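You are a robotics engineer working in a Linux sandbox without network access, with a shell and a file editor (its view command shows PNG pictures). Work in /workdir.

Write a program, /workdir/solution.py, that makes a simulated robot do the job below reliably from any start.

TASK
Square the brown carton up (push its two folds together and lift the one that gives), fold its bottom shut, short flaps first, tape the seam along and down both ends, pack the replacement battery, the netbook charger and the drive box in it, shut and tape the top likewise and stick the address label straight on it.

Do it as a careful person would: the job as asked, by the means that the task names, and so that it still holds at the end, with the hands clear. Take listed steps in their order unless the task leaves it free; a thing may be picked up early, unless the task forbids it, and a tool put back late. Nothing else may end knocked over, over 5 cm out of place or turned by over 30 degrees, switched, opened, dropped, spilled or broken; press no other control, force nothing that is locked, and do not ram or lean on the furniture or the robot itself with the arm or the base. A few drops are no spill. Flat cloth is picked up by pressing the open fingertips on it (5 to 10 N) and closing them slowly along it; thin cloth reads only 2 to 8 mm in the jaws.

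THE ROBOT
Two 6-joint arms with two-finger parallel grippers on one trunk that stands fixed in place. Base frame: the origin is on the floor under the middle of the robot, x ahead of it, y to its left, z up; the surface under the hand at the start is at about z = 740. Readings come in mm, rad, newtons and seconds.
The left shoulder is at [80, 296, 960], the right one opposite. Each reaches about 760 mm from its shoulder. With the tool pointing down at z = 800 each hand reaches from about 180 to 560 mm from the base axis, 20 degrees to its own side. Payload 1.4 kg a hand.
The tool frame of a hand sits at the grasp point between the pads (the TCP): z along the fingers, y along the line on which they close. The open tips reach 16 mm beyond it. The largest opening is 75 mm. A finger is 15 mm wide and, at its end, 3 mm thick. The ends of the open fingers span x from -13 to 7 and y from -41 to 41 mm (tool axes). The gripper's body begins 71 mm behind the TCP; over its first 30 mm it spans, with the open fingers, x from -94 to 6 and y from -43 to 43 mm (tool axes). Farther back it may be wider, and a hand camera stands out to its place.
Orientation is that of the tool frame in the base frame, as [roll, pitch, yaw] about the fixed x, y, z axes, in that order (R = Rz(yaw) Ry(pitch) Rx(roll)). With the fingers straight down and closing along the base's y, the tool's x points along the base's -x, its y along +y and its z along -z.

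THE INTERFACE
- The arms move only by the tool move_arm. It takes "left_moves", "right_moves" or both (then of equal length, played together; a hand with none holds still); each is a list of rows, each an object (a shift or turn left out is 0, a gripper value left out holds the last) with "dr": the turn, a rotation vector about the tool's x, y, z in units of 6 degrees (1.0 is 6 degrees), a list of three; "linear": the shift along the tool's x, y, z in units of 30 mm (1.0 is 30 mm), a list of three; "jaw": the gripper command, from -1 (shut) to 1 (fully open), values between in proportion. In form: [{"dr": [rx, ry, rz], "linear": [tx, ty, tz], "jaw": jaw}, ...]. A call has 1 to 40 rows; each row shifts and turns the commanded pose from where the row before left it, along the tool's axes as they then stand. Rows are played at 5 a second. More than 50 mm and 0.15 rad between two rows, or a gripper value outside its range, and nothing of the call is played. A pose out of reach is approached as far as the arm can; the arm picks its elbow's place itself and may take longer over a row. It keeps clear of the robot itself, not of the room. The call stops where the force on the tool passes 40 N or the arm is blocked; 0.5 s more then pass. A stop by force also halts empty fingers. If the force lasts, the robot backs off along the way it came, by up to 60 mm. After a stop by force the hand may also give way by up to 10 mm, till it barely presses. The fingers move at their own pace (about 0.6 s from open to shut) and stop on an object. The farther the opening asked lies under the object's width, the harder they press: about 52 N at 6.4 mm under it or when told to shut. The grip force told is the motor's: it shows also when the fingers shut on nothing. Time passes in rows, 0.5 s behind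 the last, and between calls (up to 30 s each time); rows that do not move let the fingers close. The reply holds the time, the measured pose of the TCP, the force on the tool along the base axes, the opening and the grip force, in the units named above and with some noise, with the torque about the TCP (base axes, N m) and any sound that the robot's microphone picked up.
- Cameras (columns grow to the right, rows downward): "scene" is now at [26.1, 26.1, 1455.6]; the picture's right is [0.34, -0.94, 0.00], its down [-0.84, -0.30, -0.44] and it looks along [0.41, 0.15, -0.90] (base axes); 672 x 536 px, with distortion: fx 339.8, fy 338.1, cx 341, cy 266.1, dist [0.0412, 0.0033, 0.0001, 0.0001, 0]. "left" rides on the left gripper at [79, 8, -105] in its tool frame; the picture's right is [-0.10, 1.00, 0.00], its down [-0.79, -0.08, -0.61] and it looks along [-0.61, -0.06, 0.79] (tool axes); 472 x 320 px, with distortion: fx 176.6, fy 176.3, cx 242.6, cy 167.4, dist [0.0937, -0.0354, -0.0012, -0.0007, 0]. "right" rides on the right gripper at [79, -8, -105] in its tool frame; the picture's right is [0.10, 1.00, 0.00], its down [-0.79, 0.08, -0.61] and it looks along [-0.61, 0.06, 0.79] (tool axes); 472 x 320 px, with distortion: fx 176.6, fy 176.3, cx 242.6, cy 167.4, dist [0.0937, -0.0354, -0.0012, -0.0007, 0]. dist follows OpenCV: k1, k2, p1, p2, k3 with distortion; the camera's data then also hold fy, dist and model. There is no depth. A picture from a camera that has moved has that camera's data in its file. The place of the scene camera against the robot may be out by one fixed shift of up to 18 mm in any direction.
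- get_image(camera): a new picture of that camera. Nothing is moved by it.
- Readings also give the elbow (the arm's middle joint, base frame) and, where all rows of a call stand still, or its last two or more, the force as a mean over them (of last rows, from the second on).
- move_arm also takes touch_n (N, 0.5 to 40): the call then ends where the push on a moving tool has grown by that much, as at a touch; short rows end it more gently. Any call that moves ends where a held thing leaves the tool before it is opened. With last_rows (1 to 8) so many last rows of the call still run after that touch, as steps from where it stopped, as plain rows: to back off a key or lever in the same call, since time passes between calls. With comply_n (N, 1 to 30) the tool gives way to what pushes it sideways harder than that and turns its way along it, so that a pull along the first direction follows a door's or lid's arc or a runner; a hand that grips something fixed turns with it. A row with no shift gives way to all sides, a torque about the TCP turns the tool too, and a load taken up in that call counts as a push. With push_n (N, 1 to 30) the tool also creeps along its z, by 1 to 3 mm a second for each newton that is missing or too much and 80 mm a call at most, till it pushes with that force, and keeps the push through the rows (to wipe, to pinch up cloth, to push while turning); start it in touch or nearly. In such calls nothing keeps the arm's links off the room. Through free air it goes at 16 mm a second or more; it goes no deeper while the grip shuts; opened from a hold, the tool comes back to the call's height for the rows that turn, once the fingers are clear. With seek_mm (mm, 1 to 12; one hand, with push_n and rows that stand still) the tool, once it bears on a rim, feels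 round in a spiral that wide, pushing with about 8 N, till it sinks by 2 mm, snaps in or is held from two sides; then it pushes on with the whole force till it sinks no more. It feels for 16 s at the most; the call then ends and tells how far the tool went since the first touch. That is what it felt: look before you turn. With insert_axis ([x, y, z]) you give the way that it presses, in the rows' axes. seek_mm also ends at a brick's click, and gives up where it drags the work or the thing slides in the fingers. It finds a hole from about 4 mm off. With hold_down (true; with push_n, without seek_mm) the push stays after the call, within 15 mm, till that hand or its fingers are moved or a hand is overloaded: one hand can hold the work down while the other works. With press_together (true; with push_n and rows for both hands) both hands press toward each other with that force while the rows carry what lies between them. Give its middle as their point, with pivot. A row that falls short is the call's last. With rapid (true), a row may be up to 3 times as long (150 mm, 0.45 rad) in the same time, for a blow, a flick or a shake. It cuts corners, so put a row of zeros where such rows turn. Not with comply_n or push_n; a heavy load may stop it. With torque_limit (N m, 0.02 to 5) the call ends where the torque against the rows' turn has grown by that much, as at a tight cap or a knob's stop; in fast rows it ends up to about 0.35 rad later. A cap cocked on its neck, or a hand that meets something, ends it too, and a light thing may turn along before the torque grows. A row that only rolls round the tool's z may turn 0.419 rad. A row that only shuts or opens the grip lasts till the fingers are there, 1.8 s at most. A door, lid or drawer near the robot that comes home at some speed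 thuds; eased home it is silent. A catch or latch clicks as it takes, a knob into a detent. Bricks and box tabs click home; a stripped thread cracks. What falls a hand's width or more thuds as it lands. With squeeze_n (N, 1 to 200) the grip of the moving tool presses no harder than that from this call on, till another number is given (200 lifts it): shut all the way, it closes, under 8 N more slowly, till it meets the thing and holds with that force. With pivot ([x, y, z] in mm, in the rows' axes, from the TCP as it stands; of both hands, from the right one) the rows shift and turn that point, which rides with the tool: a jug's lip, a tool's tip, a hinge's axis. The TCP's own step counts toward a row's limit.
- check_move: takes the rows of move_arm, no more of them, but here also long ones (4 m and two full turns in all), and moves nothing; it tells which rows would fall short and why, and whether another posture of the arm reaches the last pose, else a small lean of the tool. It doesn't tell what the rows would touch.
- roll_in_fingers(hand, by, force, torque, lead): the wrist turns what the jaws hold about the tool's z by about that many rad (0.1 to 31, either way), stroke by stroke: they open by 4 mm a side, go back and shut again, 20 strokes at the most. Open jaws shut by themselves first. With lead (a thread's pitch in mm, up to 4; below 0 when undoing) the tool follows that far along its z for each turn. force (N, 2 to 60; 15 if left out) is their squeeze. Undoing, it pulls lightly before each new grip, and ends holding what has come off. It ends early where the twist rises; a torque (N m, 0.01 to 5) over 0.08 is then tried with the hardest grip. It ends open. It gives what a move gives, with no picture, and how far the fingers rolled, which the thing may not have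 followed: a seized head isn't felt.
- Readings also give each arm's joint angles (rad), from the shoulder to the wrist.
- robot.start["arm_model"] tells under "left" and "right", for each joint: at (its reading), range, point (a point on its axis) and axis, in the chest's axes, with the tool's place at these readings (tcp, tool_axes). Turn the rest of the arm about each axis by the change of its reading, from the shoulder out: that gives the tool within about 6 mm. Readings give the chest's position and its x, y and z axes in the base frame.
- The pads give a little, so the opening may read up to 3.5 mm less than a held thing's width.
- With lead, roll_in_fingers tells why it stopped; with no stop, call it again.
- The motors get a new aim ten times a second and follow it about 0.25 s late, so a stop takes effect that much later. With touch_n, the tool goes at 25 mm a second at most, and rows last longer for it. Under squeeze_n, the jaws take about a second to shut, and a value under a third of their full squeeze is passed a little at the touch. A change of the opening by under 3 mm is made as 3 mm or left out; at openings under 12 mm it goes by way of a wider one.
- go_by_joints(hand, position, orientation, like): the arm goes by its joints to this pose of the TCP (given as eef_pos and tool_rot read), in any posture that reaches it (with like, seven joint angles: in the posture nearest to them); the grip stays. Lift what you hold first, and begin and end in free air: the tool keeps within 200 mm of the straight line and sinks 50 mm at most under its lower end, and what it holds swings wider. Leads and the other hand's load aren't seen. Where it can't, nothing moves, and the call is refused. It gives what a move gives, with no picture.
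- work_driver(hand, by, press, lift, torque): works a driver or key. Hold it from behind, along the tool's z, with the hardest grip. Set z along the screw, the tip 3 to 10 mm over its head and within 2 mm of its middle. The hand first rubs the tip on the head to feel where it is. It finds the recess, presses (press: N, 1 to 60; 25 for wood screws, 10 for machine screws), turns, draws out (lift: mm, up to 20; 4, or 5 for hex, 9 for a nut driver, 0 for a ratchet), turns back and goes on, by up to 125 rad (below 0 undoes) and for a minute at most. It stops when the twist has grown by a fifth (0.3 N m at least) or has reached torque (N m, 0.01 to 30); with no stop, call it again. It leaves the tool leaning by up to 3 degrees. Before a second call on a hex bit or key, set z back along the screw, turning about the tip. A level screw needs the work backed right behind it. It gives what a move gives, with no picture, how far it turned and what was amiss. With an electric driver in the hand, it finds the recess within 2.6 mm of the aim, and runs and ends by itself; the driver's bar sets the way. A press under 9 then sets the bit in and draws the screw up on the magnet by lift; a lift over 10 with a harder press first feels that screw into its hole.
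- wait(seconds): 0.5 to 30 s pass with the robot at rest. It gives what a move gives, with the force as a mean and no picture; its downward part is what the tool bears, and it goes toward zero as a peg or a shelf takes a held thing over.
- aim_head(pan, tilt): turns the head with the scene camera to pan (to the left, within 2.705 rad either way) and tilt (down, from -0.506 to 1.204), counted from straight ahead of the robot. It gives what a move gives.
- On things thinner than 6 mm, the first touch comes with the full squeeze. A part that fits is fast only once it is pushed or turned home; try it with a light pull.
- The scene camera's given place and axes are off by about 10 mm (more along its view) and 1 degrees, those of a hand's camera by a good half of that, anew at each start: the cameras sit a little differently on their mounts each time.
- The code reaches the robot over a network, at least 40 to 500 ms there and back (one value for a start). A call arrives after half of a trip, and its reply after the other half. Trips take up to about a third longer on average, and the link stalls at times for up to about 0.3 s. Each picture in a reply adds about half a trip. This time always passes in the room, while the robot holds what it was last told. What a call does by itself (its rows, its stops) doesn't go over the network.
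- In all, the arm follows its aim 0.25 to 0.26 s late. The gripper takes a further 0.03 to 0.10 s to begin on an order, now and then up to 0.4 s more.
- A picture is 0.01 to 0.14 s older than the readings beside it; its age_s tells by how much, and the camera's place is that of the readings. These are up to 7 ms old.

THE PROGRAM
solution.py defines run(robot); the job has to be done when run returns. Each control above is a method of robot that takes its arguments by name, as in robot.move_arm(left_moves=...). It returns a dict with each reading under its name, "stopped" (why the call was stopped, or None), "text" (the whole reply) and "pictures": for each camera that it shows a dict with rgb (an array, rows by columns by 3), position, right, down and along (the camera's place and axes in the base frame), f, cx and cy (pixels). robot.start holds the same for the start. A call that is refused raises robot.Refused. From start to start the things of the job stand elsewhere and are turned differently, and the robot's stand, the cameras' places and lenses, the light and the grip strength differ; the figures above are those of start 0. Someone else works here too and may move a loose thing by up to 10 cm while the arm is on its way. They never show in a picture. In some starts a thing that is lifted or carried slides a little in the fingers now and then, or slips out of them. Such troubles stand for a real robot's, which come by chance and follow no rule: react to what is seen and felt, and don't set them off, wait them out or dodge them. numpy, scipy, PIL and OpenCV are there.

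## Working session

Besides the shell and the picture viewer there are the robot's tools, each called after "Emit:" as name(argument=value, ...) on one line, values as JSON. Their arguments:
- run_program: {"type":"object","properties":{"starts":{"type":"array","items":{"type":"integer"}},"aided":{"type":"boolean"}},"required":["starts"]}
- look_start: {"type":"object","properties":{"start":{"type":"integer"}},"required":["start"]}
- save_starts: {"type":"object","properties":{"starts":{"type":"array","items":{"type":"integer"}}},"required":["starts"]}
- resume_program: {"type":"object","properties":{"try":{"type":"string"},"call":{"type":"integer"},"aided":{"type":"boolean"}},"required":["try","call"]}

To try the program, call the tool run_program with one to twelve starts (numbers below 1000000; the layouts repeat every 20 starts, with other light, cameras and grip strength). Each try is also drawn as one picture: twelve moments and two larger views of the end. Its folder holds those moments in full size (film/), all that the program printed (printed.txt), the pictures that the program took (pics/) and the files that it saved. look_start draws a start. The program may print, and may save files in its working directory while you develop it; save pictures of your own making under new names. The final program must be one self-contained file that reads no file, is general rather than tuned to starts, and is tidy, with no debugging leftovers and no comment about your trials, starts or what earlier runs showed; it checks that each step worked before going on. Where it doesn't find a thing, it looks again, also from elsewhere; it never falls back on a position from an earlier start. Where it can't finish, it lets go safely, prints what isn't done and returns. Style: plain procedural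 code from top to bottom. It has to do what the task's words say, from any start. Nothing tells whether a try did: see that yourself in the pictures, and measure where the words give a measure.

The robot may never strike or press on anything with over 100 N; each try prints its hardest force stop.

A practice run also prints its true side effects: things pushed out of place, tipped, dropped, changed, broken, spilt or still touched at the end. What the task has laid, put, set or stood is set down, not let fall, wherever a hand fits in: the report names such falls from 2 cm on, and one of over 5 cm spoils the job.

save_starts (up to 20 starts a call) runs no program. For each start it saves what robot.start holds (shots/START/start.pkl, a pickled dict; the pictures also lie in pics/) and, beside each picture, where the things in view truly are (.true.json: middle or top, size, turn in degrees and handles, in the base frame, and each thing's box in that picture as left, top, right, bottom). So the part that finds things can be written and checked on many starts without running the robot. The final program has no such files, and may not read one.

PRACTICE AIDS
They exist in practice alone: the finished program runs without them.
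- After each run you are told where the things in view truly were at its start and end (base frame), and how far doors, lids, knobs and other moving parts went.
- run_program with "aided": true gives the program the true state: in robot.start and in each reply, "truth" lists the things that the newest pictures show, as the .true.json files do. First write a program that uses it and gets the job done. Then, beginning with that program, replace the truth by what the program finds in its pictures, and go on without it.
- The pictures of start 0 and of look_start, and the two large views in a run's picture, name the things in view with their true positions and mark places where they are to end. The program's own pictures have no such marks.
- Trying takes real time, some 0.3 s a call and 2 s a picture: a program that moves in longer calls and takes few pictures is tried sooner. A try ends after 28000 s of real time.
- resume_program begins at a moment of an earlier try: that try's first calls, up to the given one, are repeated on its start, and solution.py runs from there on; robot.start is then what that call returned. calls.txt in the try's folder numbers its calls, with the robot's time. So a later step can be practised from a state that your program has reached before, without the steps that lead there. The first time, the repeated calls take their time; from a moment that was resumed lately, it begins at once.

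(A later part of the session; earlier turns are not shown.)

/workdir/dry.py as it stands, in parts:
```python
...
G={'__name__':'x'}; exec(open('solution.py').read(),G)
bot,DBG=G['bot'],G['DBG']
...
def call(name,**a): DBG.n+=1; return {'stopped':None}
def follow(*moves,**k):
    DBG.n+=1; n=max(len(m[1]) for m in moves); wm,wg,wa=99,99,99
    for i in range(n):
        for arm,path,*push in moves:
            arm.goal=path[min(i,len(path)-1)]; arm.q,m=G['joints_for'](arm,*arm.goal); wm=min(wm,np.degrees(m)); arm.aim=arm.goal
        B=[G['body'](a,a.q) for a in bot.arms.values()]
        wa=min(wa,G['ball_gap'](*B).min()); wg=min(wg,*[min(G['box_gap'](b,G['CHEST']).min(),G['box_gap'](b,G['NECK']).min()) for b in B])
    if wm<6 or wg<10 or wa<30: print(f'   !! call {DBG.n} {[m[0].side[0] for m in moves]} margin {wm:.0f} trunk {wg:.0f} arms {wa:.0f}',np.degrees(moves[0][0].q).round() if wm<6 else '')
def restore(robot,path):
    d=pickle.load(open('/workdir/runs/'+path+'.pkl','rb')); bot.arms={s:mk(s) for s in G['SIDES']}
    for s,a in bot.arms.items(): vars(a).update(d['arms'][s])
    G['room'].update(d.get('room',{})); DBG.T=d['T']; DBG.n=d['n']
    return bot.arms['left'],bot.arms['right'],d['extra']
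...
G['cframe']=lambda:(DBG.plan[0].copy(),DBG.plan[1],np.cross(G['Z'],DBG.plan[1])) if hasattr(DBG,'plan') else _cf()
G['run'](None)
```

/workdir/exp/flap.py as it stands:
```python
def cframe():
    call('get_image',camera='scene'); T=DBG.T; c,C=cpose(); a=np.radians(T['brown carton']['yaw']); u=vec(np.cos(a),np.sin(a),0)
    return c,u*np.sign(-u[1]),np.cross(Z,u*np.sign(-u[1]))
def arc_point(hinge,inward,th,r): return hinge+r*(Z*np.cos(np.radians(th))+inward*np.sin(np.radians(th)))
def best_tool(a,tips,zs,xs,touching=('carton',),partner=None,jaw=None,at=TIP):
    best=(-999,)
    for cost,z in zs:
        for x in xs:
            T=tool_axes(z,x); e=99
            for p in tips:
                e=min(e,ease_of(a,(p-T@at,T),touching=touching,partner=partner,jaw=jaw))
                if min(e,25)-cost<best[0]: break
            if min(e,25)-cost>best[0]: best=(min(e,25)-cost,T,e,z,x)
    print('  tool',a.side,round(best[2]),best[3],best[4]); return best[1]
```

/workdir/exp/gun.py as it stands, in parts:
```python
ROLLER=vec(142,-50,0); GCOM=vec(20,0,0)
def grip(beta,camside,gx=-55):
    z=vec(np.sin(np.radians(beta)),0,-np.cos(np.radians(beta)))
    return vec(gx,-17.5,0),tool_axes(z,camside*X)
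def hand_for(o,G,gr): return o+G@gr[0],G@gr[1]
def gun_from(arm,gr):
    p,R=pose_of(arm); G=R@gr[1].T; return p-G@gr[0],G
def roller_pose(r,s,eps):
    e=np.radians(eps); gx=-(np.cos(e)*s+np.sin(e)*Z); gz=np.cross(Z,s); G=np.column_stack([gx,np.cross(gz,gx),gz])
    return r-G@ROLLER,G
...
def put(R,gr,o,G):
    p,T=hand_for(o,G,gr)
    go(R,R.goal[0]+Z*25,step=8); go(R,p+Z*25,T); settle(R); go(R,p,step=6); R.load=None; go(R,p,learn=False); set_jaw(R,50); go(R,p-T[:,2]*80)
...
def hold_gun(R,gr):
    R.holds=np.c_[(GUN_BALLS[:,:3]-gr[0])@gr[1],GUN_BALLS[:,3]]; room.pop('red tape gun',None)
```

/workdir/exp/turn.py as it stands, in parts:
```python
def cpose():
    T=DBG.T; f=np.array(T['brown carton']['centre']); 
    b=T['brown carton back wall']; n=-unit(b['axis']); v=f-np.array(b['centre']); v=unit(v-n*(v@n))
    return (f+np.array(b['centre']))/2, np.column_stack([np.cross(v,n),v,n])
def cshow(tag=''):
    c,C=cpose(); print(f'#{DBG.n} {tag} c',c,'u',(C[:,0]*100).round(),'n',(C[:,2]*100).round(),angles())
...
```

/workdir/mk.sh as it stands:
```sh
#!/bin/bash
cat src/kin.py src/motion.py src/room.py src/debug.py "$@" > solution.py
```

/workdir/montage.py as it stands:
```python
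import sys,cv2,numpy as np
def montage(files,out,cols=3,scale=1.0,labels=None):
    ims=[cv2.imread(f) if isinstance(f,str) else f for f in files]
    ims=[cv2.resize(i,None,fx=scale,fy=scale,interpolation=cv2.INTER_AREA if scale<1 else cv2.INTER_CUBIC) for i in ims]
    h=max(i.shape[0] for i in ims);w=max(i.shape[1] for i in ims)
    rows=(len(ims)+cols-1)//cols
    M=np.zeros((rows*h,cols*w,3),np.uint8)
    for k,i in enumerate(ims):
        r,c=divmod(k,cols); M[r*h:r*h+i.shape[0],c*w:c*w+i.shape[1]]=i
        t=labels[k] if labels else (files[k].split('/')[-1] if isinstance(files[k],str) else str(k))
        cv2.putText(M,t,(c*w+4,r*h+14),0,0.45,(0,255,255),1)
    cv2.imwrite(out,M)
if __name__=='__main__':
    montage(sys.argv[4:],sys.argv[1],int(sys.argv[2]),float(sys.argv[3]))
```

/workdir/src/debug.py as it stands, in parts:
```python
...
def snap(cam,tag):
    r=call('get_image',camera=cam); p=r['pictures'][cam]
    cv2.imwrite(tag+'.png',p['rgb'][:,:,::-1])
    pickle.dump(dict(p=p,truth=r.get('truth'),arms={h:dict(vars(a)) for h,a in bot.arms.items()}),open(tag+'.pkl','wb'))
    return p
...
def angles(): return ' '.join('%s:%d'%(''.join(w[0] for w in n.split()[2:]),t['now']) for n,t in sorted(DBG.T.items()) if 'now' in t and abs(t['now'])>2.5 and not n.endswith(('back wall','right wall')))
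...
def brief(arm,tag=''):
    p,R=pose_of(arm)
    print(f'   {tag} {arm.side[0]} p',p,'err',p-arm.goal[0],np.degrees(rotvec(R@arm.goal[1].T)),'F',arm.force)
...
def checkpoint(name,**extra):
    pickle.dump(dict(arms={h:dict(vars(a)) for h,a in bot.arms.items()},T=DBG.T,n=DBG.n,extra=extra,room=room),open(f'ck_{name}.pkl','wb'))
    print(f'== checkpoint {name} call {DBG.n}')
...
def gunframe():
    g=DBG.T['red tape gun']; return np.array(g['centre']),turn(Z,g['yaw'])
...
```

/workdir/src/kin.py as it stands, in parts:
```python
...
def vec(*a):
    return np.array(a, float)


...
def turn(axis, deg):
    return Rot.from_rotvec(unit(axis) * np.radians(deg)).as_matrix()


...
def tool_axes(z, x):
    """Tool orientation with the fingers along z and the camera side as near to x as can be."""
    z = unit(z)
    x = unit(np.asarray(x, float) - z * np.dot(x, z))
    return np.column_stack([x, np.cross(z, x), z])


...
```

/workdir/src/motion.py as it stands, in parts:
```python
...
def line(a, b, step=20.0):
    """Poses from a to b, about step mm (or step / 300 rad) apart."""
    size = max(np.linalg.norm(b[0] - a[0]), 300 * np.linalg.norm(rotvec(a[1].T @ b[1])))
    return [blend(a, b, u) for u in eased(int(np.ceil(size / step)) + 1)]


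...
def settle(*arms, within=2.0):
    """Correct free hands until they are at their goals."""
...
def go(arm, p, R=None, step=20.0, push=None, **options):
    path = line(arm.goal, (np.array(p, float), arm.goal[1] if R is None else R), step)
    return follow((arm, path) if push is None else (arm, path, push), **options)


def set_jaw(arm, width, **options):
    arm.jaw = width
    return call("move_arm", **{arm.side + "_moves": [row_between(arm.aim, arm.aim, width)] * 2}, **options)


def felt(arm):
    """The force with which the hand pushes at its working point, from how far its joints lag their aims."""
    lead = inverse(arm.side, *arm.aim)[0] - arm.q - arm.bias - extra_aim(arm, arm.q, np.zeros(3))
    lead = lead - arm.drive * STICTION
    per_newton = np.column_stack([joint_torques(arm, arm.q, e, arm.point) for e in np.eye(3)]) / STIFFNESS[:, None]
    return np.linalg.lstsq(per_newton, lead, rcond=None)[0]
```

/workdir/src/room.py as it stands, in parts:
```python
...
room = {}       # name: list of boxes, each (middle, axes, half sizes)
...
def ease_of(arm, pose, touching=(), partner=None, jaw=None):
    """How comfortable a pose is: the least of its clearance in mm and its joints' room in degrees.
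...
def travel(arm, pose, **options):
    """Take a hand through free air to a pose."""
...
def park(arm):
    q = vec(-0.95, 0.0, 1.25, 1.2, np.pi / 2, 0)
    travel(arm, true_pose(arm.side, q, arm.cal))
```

```bash
cd /workdir && ls runs/004_start14/*.png runs/017_start3/*.png runs/018_start3/*.png 2>/dev/null; cat rect.py | head -30; cat exp/e16.py | head -30
```

```text
runs/004_start14/film.png
runs/004_start14/gun0.png
runs/004_start14/gun1.png
runs/004_start14/gun2.png
runs/004_start14/gun3.png
runs/004_start14/gun4.png
runs/004_start14/gun5.png
runs/004_start14/lab0.png
runs/004_start14/lab1.png
runs/004_start14/lab2.png
runs/004_start14/lab3.png
runs/004_start14/sc.png
runs/017_start3/film.png
runs/017_start3/l0.png
runs/017_start3/l1.png
runs/017_start3/l2.png
runs/017_start3/l3.png
runs/017_start3/s1.png
runs/018_start3/film.png
runs/018_start3/l0.png
runs/018_start3/l1.png
runs/018_start3/l2.png
runs/018_start3/l3.png
runs/018_start3/s1.png
import pickle,sys
exec(open('src/kin.py').read()); exec(open('src/motion.py').read())
def load(path):
    d=pickle.load(open(path,'rb')); return d
def handcam(d,side):
    a=SimpleNamespace(**d['arms'][side]); p,R=pose_of(a); pic=d['p']
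    p0,R0=forward(side,a.q)[:2]
    C=np.column_stack([pic['right'],pic['down'],pic['along']])
    m=R0.T@(np.array(pic['position'])-p0); M=R0.T@C
    return p+R@(m+a.cal[9:12]), R@Rot.from_rotvec(a.cal[12:15]).as_matrix()@M, pic
def proj(cam,P):
    p,C,pic=cam; Q=(P-p)@C
    K=np.array([[pic['f'],0,pic['cx']],[0,pic.get('fy',pic['f']),pic['cy']],[0,0,1]])
    x=Q[...,:2]/Q[...,2:3]; r2=(x**2).sum(-1,keepdims=True); k=pic.get('dist',[0]*5)
    f=1+k[0]*r2+k[1]*r2**2+k[4]*r2**3
    xd=x*f+np.stack([2*k[2]*x[...,0]*x[...,1]+k[3]*(r2[...,0]+2*x[...,0]**2),k[2]*(r2[...,0]+2*x[...,1]**2)+2*k[3]*x[...,0]*x[...,1]],-1)
    uv=xd*K[[0,1],[0,1]]+K[:2,2]
    uv[(Q[...,2]<1)|(r2[...,0]>3.3)]=-99
    return uv
def rectify(cam,o,ex,ey,xr,yr,s=3,grid=10):
    xs=np.arange(xr[0],xr[1],1/s); ys=np.arange(yr[1],yr[0],-1/s)
    P=o+xs[None,:,None]*ex+ys[:,None,None]*ey
    uv=proj(cam,P).astype('f4')
    im=cv2.remap(np.ascontiguousarray(cam[2]['rgb'][:,:,::-1]),uv[...,0],uv[...,1],cv2.INTER_CUBIC)
    for x in range(int(np.ceil(xr[0]/grid))*grid,xr[1],grid):
        for y in range(int(np.ceil(yr[0]/grid))*grid,yr[1],grid):
            cv2.circle(im,(int((x-xr[0])*s),int((yr[1]-y)*s)),1,(0,255,0) if x%50 or y%50 else (255,255,0),-1)
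        if x%(2*grid)==0: cv2.putText(im,str(x),(int((x-xr[0])*s)-10,12),0,.38,(255,255,255),1)
    for y in range(int(np.ceil(yr[0]/grid))*grid,yr[1],grid):
        if y%(2*grid)==0: cv2.putText(im,str(y),(0,int((yr[1]-y)*s)+4),0,.38,(255,255,255),1)
def run(robot):
    L,R,_=restore(robot,'017_start3/ck_a'); truth_room(); gr=grip(30,1); hold_gun(R,gr)
    s=np.cross(Z,turn(Z,30)@X); r0=vec(480,-200,752.5+12)
    P=lambda r,e: hand_for(*roller_pose(r,s,e),gr)
    go(L,L.goal[0]+Y*150+Z*40)
    def rep(tag):
        o,G=gun_from(R,gr); r=o+G@ROLLER-r0
        print(f'#{DBG.n}',tag,'roller s,n,z',vec(r@s,r@np.cross(Z,s),r[2]),'eps %.0f'%np.degrees(np.arcsin(-G[2,0])),'F',vec(R.force@s,R.force@np.cross(Z,s),R.force[2]),'w',R.width)
    q0=R.q; R.q=joints_for(R,*P(r0+s*110,60))[0]
    c=max(((min(25,view_pose(L,vec(x,y,z),vec(450,-150,770),0.4)[0])-np.linalg.norm(vec(x-450,y+150,z-770))/20,x,y,z) for x in (520,580,640) for y in (-60,0,60,120) for z in (810,850,900))); print(c)
    R.q=q0
    look(L,c[1:],(450,-150,770),'l0',lift=0.4)
    go(R,*P(r0+Z*10,60),step=10); settle(R); rep('near'); snap('left','l1')
    go(R,*P(r0-Z*30,60),step=5,learn=False); rep('press'); snap('left','l2')
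    for d in (20,40,60,80,110):
        go(R,*P(r0-Z*30+s*d,60),step=5,learn=False); rep('roll%d'%d); print(DBG.T['brown carton back wall']['centre'])
    snap('left','l3'); snap('scene','s1')
    checkpoint('b')
```

```bash
cd /workdir && python3 montage.py tmp/m.png 3 1.0 runs/004_start14/gun[0-5].png
```

```text
(no output)
```

View /workdir/tmp/m.png

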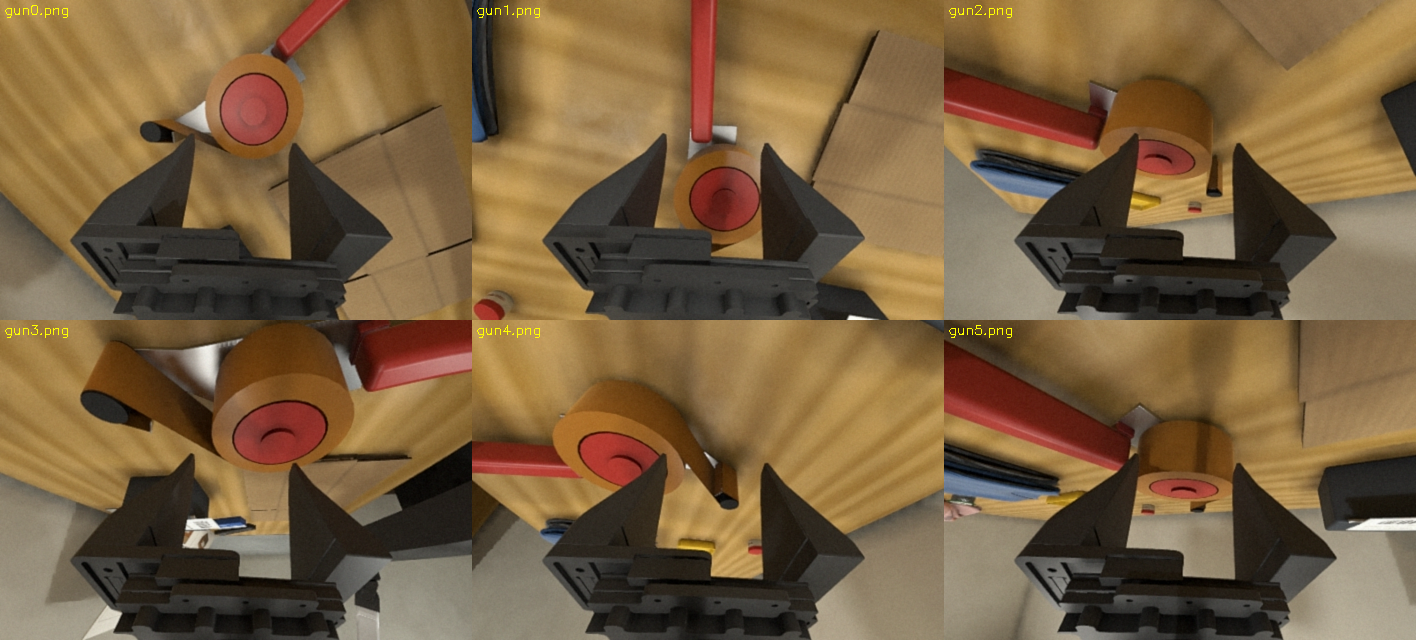

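```bash
cd /workdir && python3 -c "
import cv2,numpy as np
def c(n,x,y,w,h): return cv2.resize(cv2.convertScaleAbs(cv2.imread('runs/004_start14/gun%d.png'%n)[y:y+h,x:x+w],alpha=1.7),(660,440),interpolation=cv2.INTER_CUBIC)
cv2.imwrite('tmp/m.png',np.vstack([np.hstack([c(3,60,0,225,150),c(0,125,65,135,90)]),np.hstack([c(4,140,70,180,120),c(2,190,110,135,90)])]))"
```

```text
(no output)
```

View /workdir/tmp/m.png

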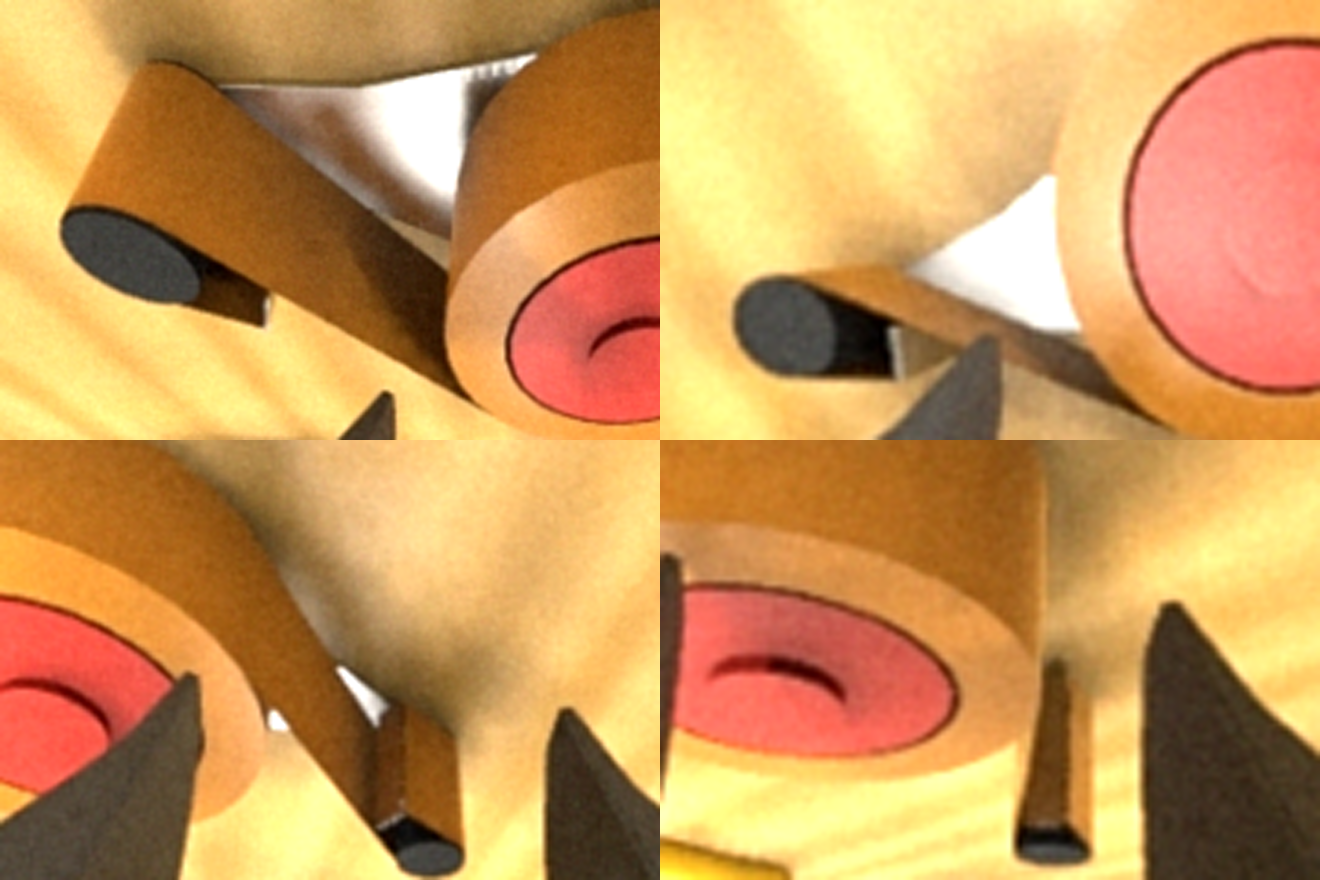

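```bash
cd /workdir && cat > exp/tape.py <<'E'
def take(R,gr,g=None,G=None):
    if g is None: g,G=gunframe()
    p,T=hand_for(g,G,gr); R.jaw=50; room.pop('red tape gun',None)
    room['gun']=[(g+G@vec(35,9,0),G,vec(54,54,29)),(g+G@vec(-90,-17,0),G,vec(66,11,15)),(g+G@vec(120,-35,0),G,vec(35,27,29))]
    travel(R,(p-T[:,2]*60,T)); settle(R); go(R,p,step=10); settle(R); set_jaw(R,0,squeeze_n=200); room.pop('gun')
    R.load=(4.5,gr[1].T@(GCOM-gr[0])); print('took',R.width)
def regrasp(R,gr):
    call('get_image',camera='scene'); g,G=gunframe(); g1=grip(0,-1,-60); take(R,g1)
    G2=turn(Z,50); g2=g+G@vec(35,9,0)-G2@vec(35,9,0); put(R,g1,g2,G2)
    call('get_image',camera='right')
    if not hasattr(DBG,'dry'): g2,G2=gunframe()
    take(R,gr,g2,G2); hold_gun(R,gr); go(R,R.goal[0]+Z*120,step=12)
def hold_pose(c,s,top,along,dz=0):
    T=tool_axes(-Z-s*0.75,s); return c+s*along+Z*(top+dz)-T@vec(-6,0,16),T
def hold_flaps(a,c,s,top,along=55):
    a.jaw=50; travel(a,hold_pose(c,s,top,along,55)); settle(a); a.jaw=30
    follow((a,line(a.goal,hold_pose(c,s,top,along),6),-Z*16),ramp=50,learn=False); follow((a,[a.goal]*2,-Z*17),learn=False)
E
cat > exp/e34.py <<'E'
def run(robot):
    L,R,_=restore(robot,'040_start3/ck_c'); gr=grip(30,1)
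    c,u,w=cframe(); c[2]=0; s=-u; top=904; room['carton']=[(c+Z*842,np.column_stack([u,w,Z]),vec(113,73,102))]
    park(L); regrasp(R,gr); checkpoint('a')
    P=lambda a,z,e: hand_for(*roller_pose(c+s*a+Z*(top+z),s,e),gr)
    travel(R,P(-150,-45,78)); 
    hold_flaps(L,c,s,top); cshow('held'); brief(L); snap('scene','s0'); checkpoint('b')
    for k in ((-125,-50,78),(-125,0,72),(-110,12,68),(-60,12,65)):
        print(k,round(ease_of(R,P(*k),touching=('carton',))))
    park(L)
    for k in ((0,12,55),(113,12,40),(125,-50,35),(125,-50,60)):
        print(k,round(ease_of(R,P(*k),touching=('carton',))))
E
sed -i "s/^G\['run'\](None)/DBG.dry=1; G['run'](None)/" dry.py
./mk.sh exp/turn.py exp/flap.py exp/gun.py exp/tape.py exp/e34.py && time python3 dry.py
```

```text
took 0.0
took 0.0
(-125, -50, 78) 89
(-125, 0, 72) 90
(-110, 12, 68) 68
(-60, 12, 65) 19
(0, 12, 55) 66
(113, 12, 40) 11
(125, -50, 35) -19
(125, -50, 60) 45
real	0m0.800s
user	0m0.829s
sys	0m0.063s
```

```bash
cd /workdir && cat >> exp/tape.py <<'E'
def taper(R,gr,c,s,top):
    R.point=gr[1].T@(ROLLER-gr[0]); n=np.cross(Z,s)
    P=lambda a,z,e: hand_for(*roller_pose(c+s*a+Z*(top+z),s,e),gr)
    st=[None]
    def mv(a,z,e,fa=0,fz=0,step=5,tag=''):
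        k0=st[0]; k1=vec(a,z,e); st[0]=k1
        m=int(np.ceil(max(np.linalg.norm((k1-k0)[:2])/step,abs(k1-k0)[2]/2.5,2)))
        follow((R,[P(*(k0+(k1-k0)*i/m)) for i in range(1,m+1)],s*fa+Z*fz),learn=False)
        o,G=gun_from(R,gr); r=o+G@ROLLER-c-Z*top; f=felt(R); call('get_image',camera='scene'); cc,CC=cpose()
        print(DBG.n,tag,(a,z,e),'at',vec(r@s,r@n,r[2]).round(),'e%.0f'%np.degrees(np.arcsin(-G[2,0])),'f',vec(f@s,f@n,f[2]).round(),'c',vec((cc-c)@s,(cc-c)@n,cc[2]).round(),angles())
    return P,st,mv
E
cat > exp/e34.py <<'E'
def run(robot):
    L,R,_=restore(robot,'040_start3/ck_c'); gr=grip(30,1)
    c,u,w=cframe(); c[2]=0; s=-u; top=904; room['carton']=[(c+Z*842,np.column_stack([u,w,Z]),vec(113,73,102))]
    park(L); regrasp(R,gr); checkpoint('a')
    P,st,mv=taper(R,gr,c,s,top)
    travel(R,P(-150,-50,78)); settle(R); st[0]=vec(-150,-50,78)
    hold_flaps(L,c,s,top); cshow('held'); brief(L); snap('left','l0'); checkpoint('b')
    c,u,w=cframe(); c[2]=0; s=-u; P,st,mv=taper(R,gr,c,s,top); st[0]=vec(-150,-50,78)
    mv(-128,-50,78); mv(-124,-50,78,7); mv(-124,-25,75,7,2); mv(-124,0,72,7,3); mv(-121,8,70,6,-3); mv(-112,12,68,3,-10); mv(-80,12,66,3,-13); snap('left','l1'); snap('scene','s1')
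    L.jaw=30; go(L,L.goal[0]+Z*40+s*30,push=0*Z,learn=False); go(L,L.goal[0]+Z*20+s*90,learn=False); mv(-60,12,65,3,-13); snap('left','l2'); checkpoint('c',c=c,s=s)
    print([n for n in DBG.T if 'carton' not in n])
E
./mk.sh exp/turn.py exp/flap.py exp/gun.py exp/tape.py exp/e34.py && time python3 dry.py | grep '!!'
```

```text
real	0m0.646s
user	0m0.811s
sys	0m0.036s
```

Emit:
resume_program(try="040_start3", call=140, aided=true)

```text
start 3: the program ran to its end; ended at 415 s after 64 calls; force stops 0; side effects: tape gun is still touched; picture: runs/041_start3/film.png
truly, at the start (base frame, mm): brown carton middle [420.0, -30.0, 742.0], turned -90.0 degrees; replacement battery middle [490.0, 289.0, 749.0], turned -27.0 degrees; brown carton inside top [380.0, -30.0, 813.0], turned -90.0 degrees; netbook charger middle [488.0, 151.0, 754.0], turned -9.0 degrees; drive box middle [614.0, 28.0, 751.0], turned 123.0 degrees; address label middle [650.0, -190.0, 815.0], turned -90.0 degrees; brown carton back bottom flap middle [339.0, -170.0, 751.0], turned to 0.0 degrees (shut 90.0, open 0.0); brown carton front bottom flap middle [339.0, -30.0, 742.0], turned to 0.0 degrees (shut 90.0, open 0.0); brown carton back wall middle [420.0, -170.0, 751.0], turned to 178.0 degrees (shut 90.0, open 0.0); brown carton left bottom flap middle [343.0, 10.0, 748.0], turned to 0.0 degrees (shut 90.0, open 0.0); brown carton left wall middle [420.0, 10.0, 748.0], turned to 2.0 degrees (shut 90.0, open 0.0); brown carton back top flap middle [501.0, -170.0, 751.0], turned to 0.0 degrees (shut 90.0, open 0.0); brown carton front top flap middle [501.0, -30.0, 742.0], turned to 0.0 degrees (shut 90.0, open 0.0); brown carton left top flap middle [497.0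, 10.0, 748.0], turned to 0.0 degrees (shut 90.0, open 0.0); red tape gun middle [464.0, -406.0, 769.0], turned 10.0 degrees; label feeder middle [676.0, -190.0, 777.0], turned -90.0 degrees
truly, at the end (base frame, mm): brown carton middle [350.0, -67.0, 856.0], turned -60.0 degrees; replacement battery middle [490.0, 289.0, 749.0], turned -27.0 degrees; brown carton inside top [412.0, -31.0, 896.0], turned -60.0 degrees; netbook charger middle [488.0, 151.0, 754.0], turned -9.0 degrees; drive box middle [614.0, 28.0, 751.0], turned 123.0 degrees; address label middle [650.0, -190.0, 815.0], turned -90.0 degrees; red tape gun middle [437.0, -42.0, 1066.0], turned -48.0 degrees; brown carton left bottom flap middle [373.0, 31.0, 897.0], turned to 91.4 degrees (shut 90.0, open 0.0); brown carton left wall middle [357.0, 63.0, 856.0], turned to 87.3 degrees (shut 90.0, open 0.0); brown carton front bottom flap middle [374.0, -53.0, 923.0], turned to 53.2 degrees (shut 90.0, open 0.0); brown carton back bottom flap middle [446.0, -18.0, 902.0], turned to 90.5 degrees (shut 90.0, open 0.0); brown carton left top flap middle [357.0, 63.0, 779.0], turned to 0.8 degrees (shut 90.0, open 0.0); brown carton back wall middle [477.0, 0.0, 856.0], turned to 92.7 degrees (shut 90.0, open 0.0); brown carton right bottom flap middle [453.0, -99.0, 895.0], turned to 94.9 degrees (shut 90.0, open 0.0); brown carton front top flap middle [351.0, -66.0, 775.0], turned to 2.2 degrees (shut 90.0, open 0.0); brown carton back top flap middle [477.0, 0.0, 775.0], turned to -0.8 degrees (shut 90.0, open 0.0)
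truly, parts that move: brown carton back bottom flap turns from 90 (shut) to 0 (open) degrees: 0 at the start, -1.5 to 90.5 on the way, 90.5 at the end; brown carton front bottom flap turns from 90 (shut) to 0 (open) degrees: 0 at the start, -1.5 to 90.4 on the way, 53.2 at the end; brown carton back wall turns from 90 (shut) to 0 (open) degrees: 178 at the start, 91.1 to 178 on the way, 92.7 at the end; brown carton left bottom flap turns from 90 (shut) to 0 (open) degrees: 0 at the start, 0 to 92 on the way, 91.4 at the end; brown carton left wall turns from 90 (shut) to 0 (open) degrees: 2 at the start, 2 to 88.9 on the way, 87.3 at the end; brown carton back top flap turns from 90 (shut) to 0 (open) degrees: 0 at the start, -0.8 to 10.3 on the way, -0.8 at the end; brown carton front top flap turns from 90 (shut) to 0 (open) degrees: 0 at the start, -2.1 to 4.4 on the way, 2.2 at the end; brown carton left top flap turns from 90 (shut) to 0 (open) degrees: 0 at the start, 0 to 0.8 on the way, 0.8 at the end
took 21.7
took 21.7
== checkpoint a call 170
#181 held c [415.5 -32.5 856. ] u [ 47. -88.   0.] n [  -0.   -0. -100.] bbf:90 fbf:90 lbf:90 lw:87 rbf:90
    l p [378.5  35.7 914.6] err [-4.8  8.6  1.4] [1.9 1.  0.5] F [-2.9  2.2 26.5]
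== checkpoint b call 182
185  (-128, -50, 78) at [-131.   -4.  -49.] e78 f [0. 1. 1.] c [  0.   0. 856.] bbf:90 fbf:90 lbf:90 lw:87 rbf:90
  [186] heard: rip
187  (-124, -50, 78) at [-131.   -4.  -48.] e78 f [8. 1. 1.] c [  0.   0. 856.] bbf:90 fbf:90 lbf:90 lw:87 rbf:90
  [188] heard: rip
189  (-124, -25, 75) at [-130.   -4.  -22.] e75 f [7. 1. 2.] c [  0.  -0. 856.] bbf:90 fbf:90 lbf:90 lw:87 rbf:90
191  (-124, 0, 72) at [-49. -23.  10.] e80 f [1. 1. 2.] c [  1.  -1. 856.] bbf:90 fbf:90 lbf:90 lw:87 rbf:90
193  (-121, 8, 70) at [-44. -12.   8.] e80 f [ 0. -0. -4.] c [  1.  -1. 856.] bbf:90 fbf:90 lbf:90 lw:87 rbf:90
195  (-112, 12, 68) at [-43. -17.  10.] e77 f [ -1.   0. -10.] c [  1.  -1. 856.] bbf:90 fbf:90 lbf:90 lw:87 rbf:91
197  (-80, 12, 66) at [-38. -16.  11.] e73 f [  1.  -0. -12.] c [  1.  -1. 856.] bbf:90 fbf:90 lbf:91 lw:87 rbf:94
  [202] heard: snap
203  (-60, 12, 65) at [-22. -18.  12.] e71 f [  1.   0. -12.] c [  0.   2. 856.] bbf:90 fbf:53 lbf:91 lw:87 rbf:94
== checkpoint c call 204
['replacement battery', 'netbook charger', 'drive box', 'address label', 'red tape gun', 'label feeder', 'folded blue t-shirt', 'folded grey t-shirt', 'yellow tray', 'flux pot']
```

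```bash
cd /workdir
python3 -c "
import cv2,numpy as np
d='runs/041_start3/'
a=[cv2.imread(d+'l%d.png'%i) for i in range(3)]
s=cv2.resize(cv2.imread(d+'s1.png')[130:343,200:514],(472,320),interpolation=cv2.INTER_CUBIC)
cv2.imwrite('tmp/m.png',cv2.resize(np.vstack([np.hstack(a[:2]),np.hstack([a[2],s])]),None,fx=1.3,fy=1.3,interpolation=cv2.INTER_CUBIC))"
```

```text
(no output)
```

View /workdir/tmp/m.png

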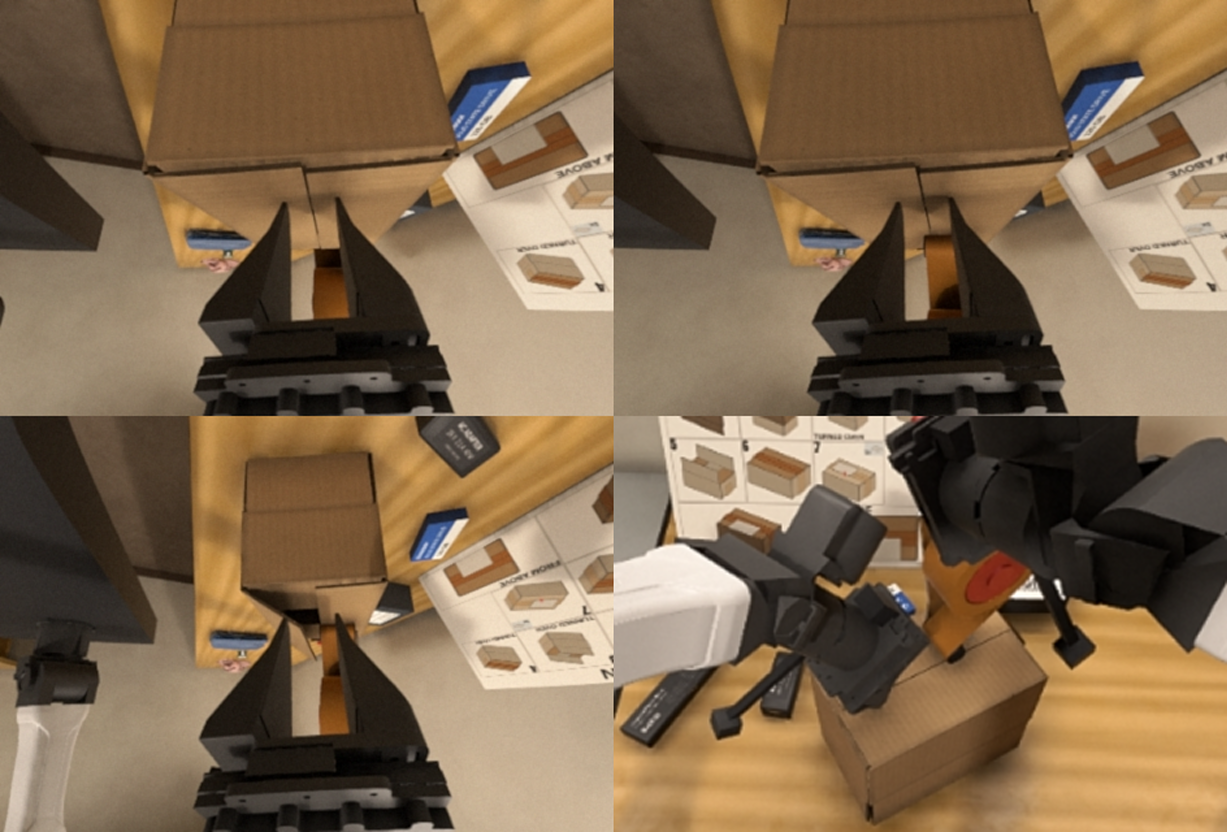

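```bash
cd /workdir && cat >> exp/tape.py <<'E'
def taper(R,gr,c,s,top,off):
    R.point=gr[1].T@(ROLLER-gr[0]); n=np.cross(Z,s); F=np.column_stack([s,n,Z])
    P=lambda a,z,e: hand_for(*roller_pose(c+s*a+Z*(top+z)+F@off,s,e),gr)
    st=[None]
    def where():
        o,G=gun_from(R,gr); return (o+G@ROLLER-c-Z*top)@F-off,G
    def mv(a,z,e,fa=0,fz=0,step=5,learn=False):
        k0=st[0]; k1=vec(a,z,e); st[0]=k1
        m=int(np.ceil(max(np.linalg.norm((k1-k0)[:2])/step,abs(k1-k0)[2]/2.5,2)))
        follow((R,[P(*(k0+(k1-k0)*i/m)) for i in range(1,m+1)],s*fa+Z*fz),learn=learn,rest=2)
        r,G=where(); f=felt(R); call('get_image',camera='scene'); cc,CC=cpose()
        print(DBG.n,(a,z,e),'at',r.round(),'e%.0f'%np.degrees(np.arcsin(-G[2,0])),'f',(f@F).round(),'c',((cc-c)@F).round(),angles().replace('lw:87',''))
        return r
    return P,st,mv
E
cat > exp/e35.py <<'E'
def run(robot):
    L,R,_=restore(robot,'041_start3/ck_b'); gr=grip(30,1); top=904
    c,u,w=cframe(); c[2]=0; s=-u; off=vec(0,10,0); P,st,mv=taper(R,gr,c,s,top,off); st[0]=vec(-150,-50,78)
    mv(-138,-52,78,learn=True); settle(R); mv(-128,-52,78,1); r=mv(-128,-52,78,4); off[0]+=r[0]+125
    mv(-125,-35,76,4,1); mv(-125,-15,74,3,1); mv(-125,-8,73,0,1); mv(-124,14,72,0,1); mv(-110,15,70,1,0); snap('left','l0')
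    mv(-108,12,70,1,-5); mv(-100,12,69,1,-12); mv(-70,12,66,1,-12); mv(-40,12,62,1,-12); snap('left','l1'); checkpoint('a',c=c,s=s,off=off)
    L.jaw=30; go(L,L.goal[0]+Z*40+s*30,push=0*Z,learn=False); go(L,L.goal[0]+Z*20+s*90,learn=False); snap('left','l2'); park(L)
    mv(0,12,57,1,-12); mv(50,12,50,1,-12); mv(90,12,44,1,-11); mv(102,12,43,1,-1); checkpoint('b',c=c,s=s,off=off); snap('scene','s1')
    mv(124,12,42,1,0); mv(126,-10,42,0,-1); mv(125,-30,42,-1,-1); mv(125,-50,42,-1,-1); snap('scene','s2'); checkpoint('c',c=c,s=s,off=off)
    mv(125,-50,52,-1,-1); mv(125,-50,62,0,-2);  mv(135,-55,72,0,-2); mv(165,-50,72,0,0); snap('scene','s3'); checkpoint('d')
E
./mk.sh exp/turn.py exp/flap.py exp/gun.py exp/tape.py exp/e35.py && time python3 dry.py | grep '!!'
```

```text
   !! call 206 ['r'] margin 56 trunk 99 arms 23 
   !! call 208 ['l'] margin 54 trunk 99 arms 24 
   !! call 219 ['r'] margin 13 trunk 11 arms 28 
   !! call 221 ['r'] margin 14 trunk 11 arms 30 
real	0m0.784s
user	0m0.782s
sys	0m0.065s
```

```bash
cd /workdir && sed -i 's/mv(-40,12,62,1,-12)/mv(-55,12,65,1,-12)/; s/mv(125,-30,42,-1,-1); mv(125,-50,42,-1,-1)/mv(125,-30,44,-1,-1); mv(125,-48,45,-1,-1)/' exp/e35.py && ./mk.sh exp/turn.py exp/flap.py exp/gun.py exp/tape.py exp/e35.py && python3 dry.py | grep '!!'
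```

```text
   !! call 219 ['r'] margin 13 trunk 11 arms 28 
   !! call 221 ['r'] margin 14 trunk 11 arms 30 
```

Emit:
resume_program(try="041_start3", call=182, aided=true)

```text
start 3: the program ran to its end; ended at 459 s after 62 calls; force stops 0; side effects: tape gun is still touched; picture: runs/042_start3/film.png
truly, at the start (base frame, mm): brown carton middle [420.0, -30.0, 742.0], turned -90.0 degrees; replacement battery middle [490.0, 289.0, 749.0], turned -27.0 degrees; brown carton inside top [380.0, -30.0, 813.0], turned -90.0 degrees; netbook charger middle [488.0, 151.0, 754.0], turned -9.0 degrees; drive box middle [614.0, 28.0, 751.0], turned 123.0 degrees; address label middle [650.0, -190.0, 815.0], turned -90.0 degrees; brown carton back bottom flap middle [339.0, -170.0, 751.0], turned to 0.0 degrees (shut 90.0, open 0.0); brown carton front bottom flap middle [339.0, -30.0, 742.0], turned to 0.0 degrees (shut 90.0, open 0.0); brown carton back wall middle [420.0, -170.0, 751.0], turned to 178.0 degrees (shut 90.0, open 0.0); brown carton left bottom flap middle [343.0, 10.0, 748.0], turned to 0.0 degrees (shut 90.0, open 0.0); brown carton left wall middle [420.0, 10.0, 748.0], turned to 2.0 degrees (shut 90.0, open 0.0); brown carton back top flap middle [501.0, -170.0, 751.0], turned to 0.0 degrees (shut 90.0, open 0.0); brown carton front top flap middle [501.0, -30.0, 742.0], turned to 0.0 degrees (shut 90.0, open 0.0); brown carton left top flap middle [497.0, 10.0, 748.0], turned to 0.0 degrees (shut 90.0, open 0.0); red tape gun middle [464.0, -406.0, 769.0], turned 10.0 degrees; label feeder middle [676.0, -190.0, 777.0], turned -90.0 degrees
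truly, at the end (base frame, mm): brown carton middle [359.0, -81.0, 856.0], turned -58.0 degrees; replacement battery middle [490.0, 289.0, 749.0], turned -27.0 degrees; brown carton inside top [419.0, -43.0, 896.0], turned -58.0 degrees; netbook charger middle [488.0, 151.0, 754.0], turned -9.0 degrees; drive box middle [614.0, 28.0, 751.0], turned 123.0 degrees; address label middle [650.0, -190.0, 815.0], turned -90.0 degrees; red tape gun middle [334.0, 100.0, 1013.0], turned -54.0 degrees; brown carton left bottom flap middle [379.0, 18.0, 898.0], turned to 90.4 degrees (shut 90.0, open 0.0); brown carton left wall middle [362.0, 49.0, 856.0], turned to 87.3 degrees (shut 90.0, open 0.0); brown carton front bottom flap middle [389.0, -62.0, 902.0], turned to 90.4 degrees (shut 90.0, open 0.0); brown carton back bottom flap middle [454.0, -29.0, 902.0], turned to 90.3 degrees (shut 90.0, open 0.0); brown carton left top flap middle [362.0, 49.0, 779.0], turned to 0.8 degrees (shut 90.0, open 0.0); brown carton back wall middle [484.0, -10.0, 856.0], turned to 92.7 degrees (shut 90.0, open 0.0); brown carton right bottom flap middle [463.0, -109.0, 898.0], turned to 90.4 degrees (shut 90.0, open 0.0); brown carton front top flap middle [359.0, -81.0, 775.0], turned to 0.1 degrees (shut 90.0, open 0.0); brown carton back top flap middle [483.0, -11.0, 775.0], turned to 1.3 degrees (shut 90.0, open 0.0)
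truly, parts that move: brown carton back bottom flap turns from 90 (shut) to 0 (open) degrees: 0 at the start, 0 to 90.4 on the way, 90.3 at the end; brown carton front bottom flap turns from 90 (shut) to 0 (open) degrees: 0 at the start, 0 to 90.4 on the way, 90.4 at the end; brown carton back wall turns from 90 (shut) to 0 (open) degrees: 178 at the start, 92.7 to 178 on the way, 92.7 at the end; brown carton left bottom flap turns from 90 (shut) to 0 (open) degrees: 0 at the start, 0 to 90.4 on the way, 90.4 at the end; brown carton left wall turns from 90 (shut) to 0 (open) degrees: 2 at the start, 2 to 87.3 on the way, 87.3 at the end; brown carton back top flap turns from 90 (shut) to 0 (open) degrees: 0 at the start, 0 to 2 on the way, 1.3 at the end; brown carton front top flap turns from 90 (shut) to 0 (open) degrees: 0 at the start, -0.3 to 0.4 on the way, 0.1 at the end; brown carton left top flap turns from 90 (shut) to 0 (open) degrees: 0 at the start, 0 to 0.8 on the way, 0.8 at the end
0
195 (-125, -35, 76) at [-126.   -3.  -31.] e76 f [ 4. -0.  0.] c [  1.  -1. 856.] bbf:90 fbf:90 lbf:90  rbf:90
197 (-125, -15, 74) at [-125.   -3.  -11.] e74 f [ 3. -0.  0.] c [  1.  -1. 856.] bbf:90 fbf:90 lbf:90  rbf:90
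199 (-125, -8, 73) at [-127.   -8.    1.] e72 f [ 0. -0. -0.] c [  1.  -1. 856.] bbf:90 fbf:90 lbf:90  rbf:90
201 (-124, 14, 72) at [-128.   -6.   24.] e72 f [-0. -0. -1.] c [  0.  -1. 856.] bbf:90 fbf:90 lbf:90  rbf:90
203 (-110, 15, 70) at [-103.   -3.   17.] e71 f [ 0. -0. -1.] c [  0.  -1. 856.] bbf:90 fbf:90 lbf:90  rbf:90
  [205] heard: snap, rip
206 (-108, 12, 70) at [-101.    2.    9.] e71 f [ 0. -0. -5.] c [  0.  -1. 856.] bbf:90 fbf:90 lbf:90  rbf:90
208 (-100, 12, 69) at [-95.  -0.  10.] e70 f [  1.   0. -12.] c [  0.  -1. 856.] bbf:90 fbf:90 lbf:90  rbf:90
  [209] heard: rip
210 (-70, 12, 66) at [-77.   0.  12.] e65 f [  2.   1. -11.] c [  0.  -1. 856.] bbf:90 fbf:90 lbf:90  rbf:90
  [211] heard: rip
212 (-55, 12, 65) at [-65.   5.  11.] e64 f [  2.   0. -12.] c [  0.  -1. 856.] bbf:90 fbf:90 lbf:90  rbf:90
== checkpoint a call 213
219 (0, 12, 57) at [-13.   8.  12.] e55 f [  1.  -1. -12.] c [  0.  -0. 856.] bbf:90 fbf:90 lbf:90  rbf:90
  [220] heard: snap, rip, rip
221 (50, 12, 50) at [38.  6. 14.] e48 f [  1.  -1. -12.] c [  0.  -0. 856.] bbf:90 fbf:90 lbf:90  rbf:90
  [222] heard: rip, rip
223 (90, 12, 44) at [83.  2. 16.] e43 f [  1.  -1. -11.] c [  0.  -0. 856.] bbf:90 fbf:90 lbf:90  rbf:90
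  [224] heard: rip
225 (102, 12, 43) at [113.  -4.  14.] e45 f [-1. -2. -2.] c [  0.  -0. 856.] bbf:90 fbf:90 lbf:90  rbf:90
== checkpoint b call 225
228 (124, 12, 42) at [131.  -4.  17.] e44 f [-0. -1. -1.] c [  0.  -0. 856.] bbf:90 fbf:90 lbf:90  rbf:90
230 (126, -10, 42) at [133.  -6.  -6.] e44 f [-1. -1. -2.] c [  0.  -0. 856.] bbf:90 fbf:90 lbf:90  rbf:90
232 (125, -30, 44) at [120.  -2. -34.] e43 f [0. 1. 1.] c [ -8.   1. 856.] bbf:90 fbf:90 lbf:90  rbf:90
234 (125, -48, 45) at [121.   1. -51.] e44 f [-0. -0. -0.] c [ -8.   1. 856.] bbf:90 fbf:90 lbf:90  rbf:90
== checkpoint c call 235
237 (125, -50, 52) at [117.   0. -52.] e51 f [-0. -0.  0.] c [-12.   1. 856.] bbf:90 fbf:90 lbf:90  rbf:90
239 (125, -50, 62) at [129.  -0. -61.] e63 f [0. 1. 1.] c [-12.   1. 856.] bbf:90 fbf:90 lbf:90  rbf:90
241 (135, -55, 72) at [142.   1. -61.] e73 f [-1.  0. -1.] c [-14.   1. 856.] bbf:90 fbf:90 lbf:90  rbf:90
243 (165, -50, 72) at [162.  -3. -42.] e72 f [-0. -1. -2.] c [-14.   1. 856.] bbf:90 fbf:90 lbf:90  rbf:90
== checkpoint d call 244
```

```bash
cd /workdir && head -8 runs/042_start3/printed.txt | cut -c1-150; python3 -c "
import cv2,numpy as np
d='runs/042_start3/'
a=[cv2.imread(d+'l%d.png'%i)[60:320,100:400] for i in range(3)]
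s=[cv2.resize(cv2.imread(d+'s%d.png'%i)[190:363,240:440],(300,260),interpolation=cv2.INTER_CUBIC) for i in (1,2,3)]
cv2.imwrite('tmp/m.png',cv2.resize(np.vstack([np.hstack(a),np.hstack(s)]),None,fx=1.45,fy=1.45,interpolation=cv2.INTER_CUBIC))"
```

```text
185 (-138, -52, 78) at [-139.   -2.  -51.] e78 f [ 0. -0. -0.] c [  0.   0. 856.] bbf:90 fbf:90 lbf:90  rbf:90
191 (-128, -52, 78) at [-129.    1.  -51.] e78 f [ 1. -1. -1.] c [  0.   0. 856.] bbf:90 fbf:90 lbf:90  rbf:90
  [192] heard: rip
193 (-128, -52, 78) at [-130.    0.  -51.] e78 f [ 4. -0. -0.] c [  0.   0. 856.] bbf:90 fbf:90 lbf:90  rbf:90
195 (-125, -35, 76) at [-126.   -3.  -31.] e76 f [ 4. -0.  0.] c [  1.  -1. 856.] bbf:90 fbf:90 lbf:90  rbf:90
197 (-125, -15, 74) at [-125.   -3.  -11.] e74 f [ 3. -0.  0.] c [  1.  -1. 856.] bbf:90 fbf:90 lbf:90  rbf:90
199 (-125, -8, 73) at [-127.   -8.    1.] e72 f [ 0. -0. -0.] c [  1.  -1. 856.] bbf:90 fbf:90 lbf:90  rbf:90
201 (-124, 14, 72) at [-128.   -6.   24.] e72 f [-0. -0. -1.] c [  0.  -1. 856.] bbf:90 fbf:90 lbf:90  rbf:90
```

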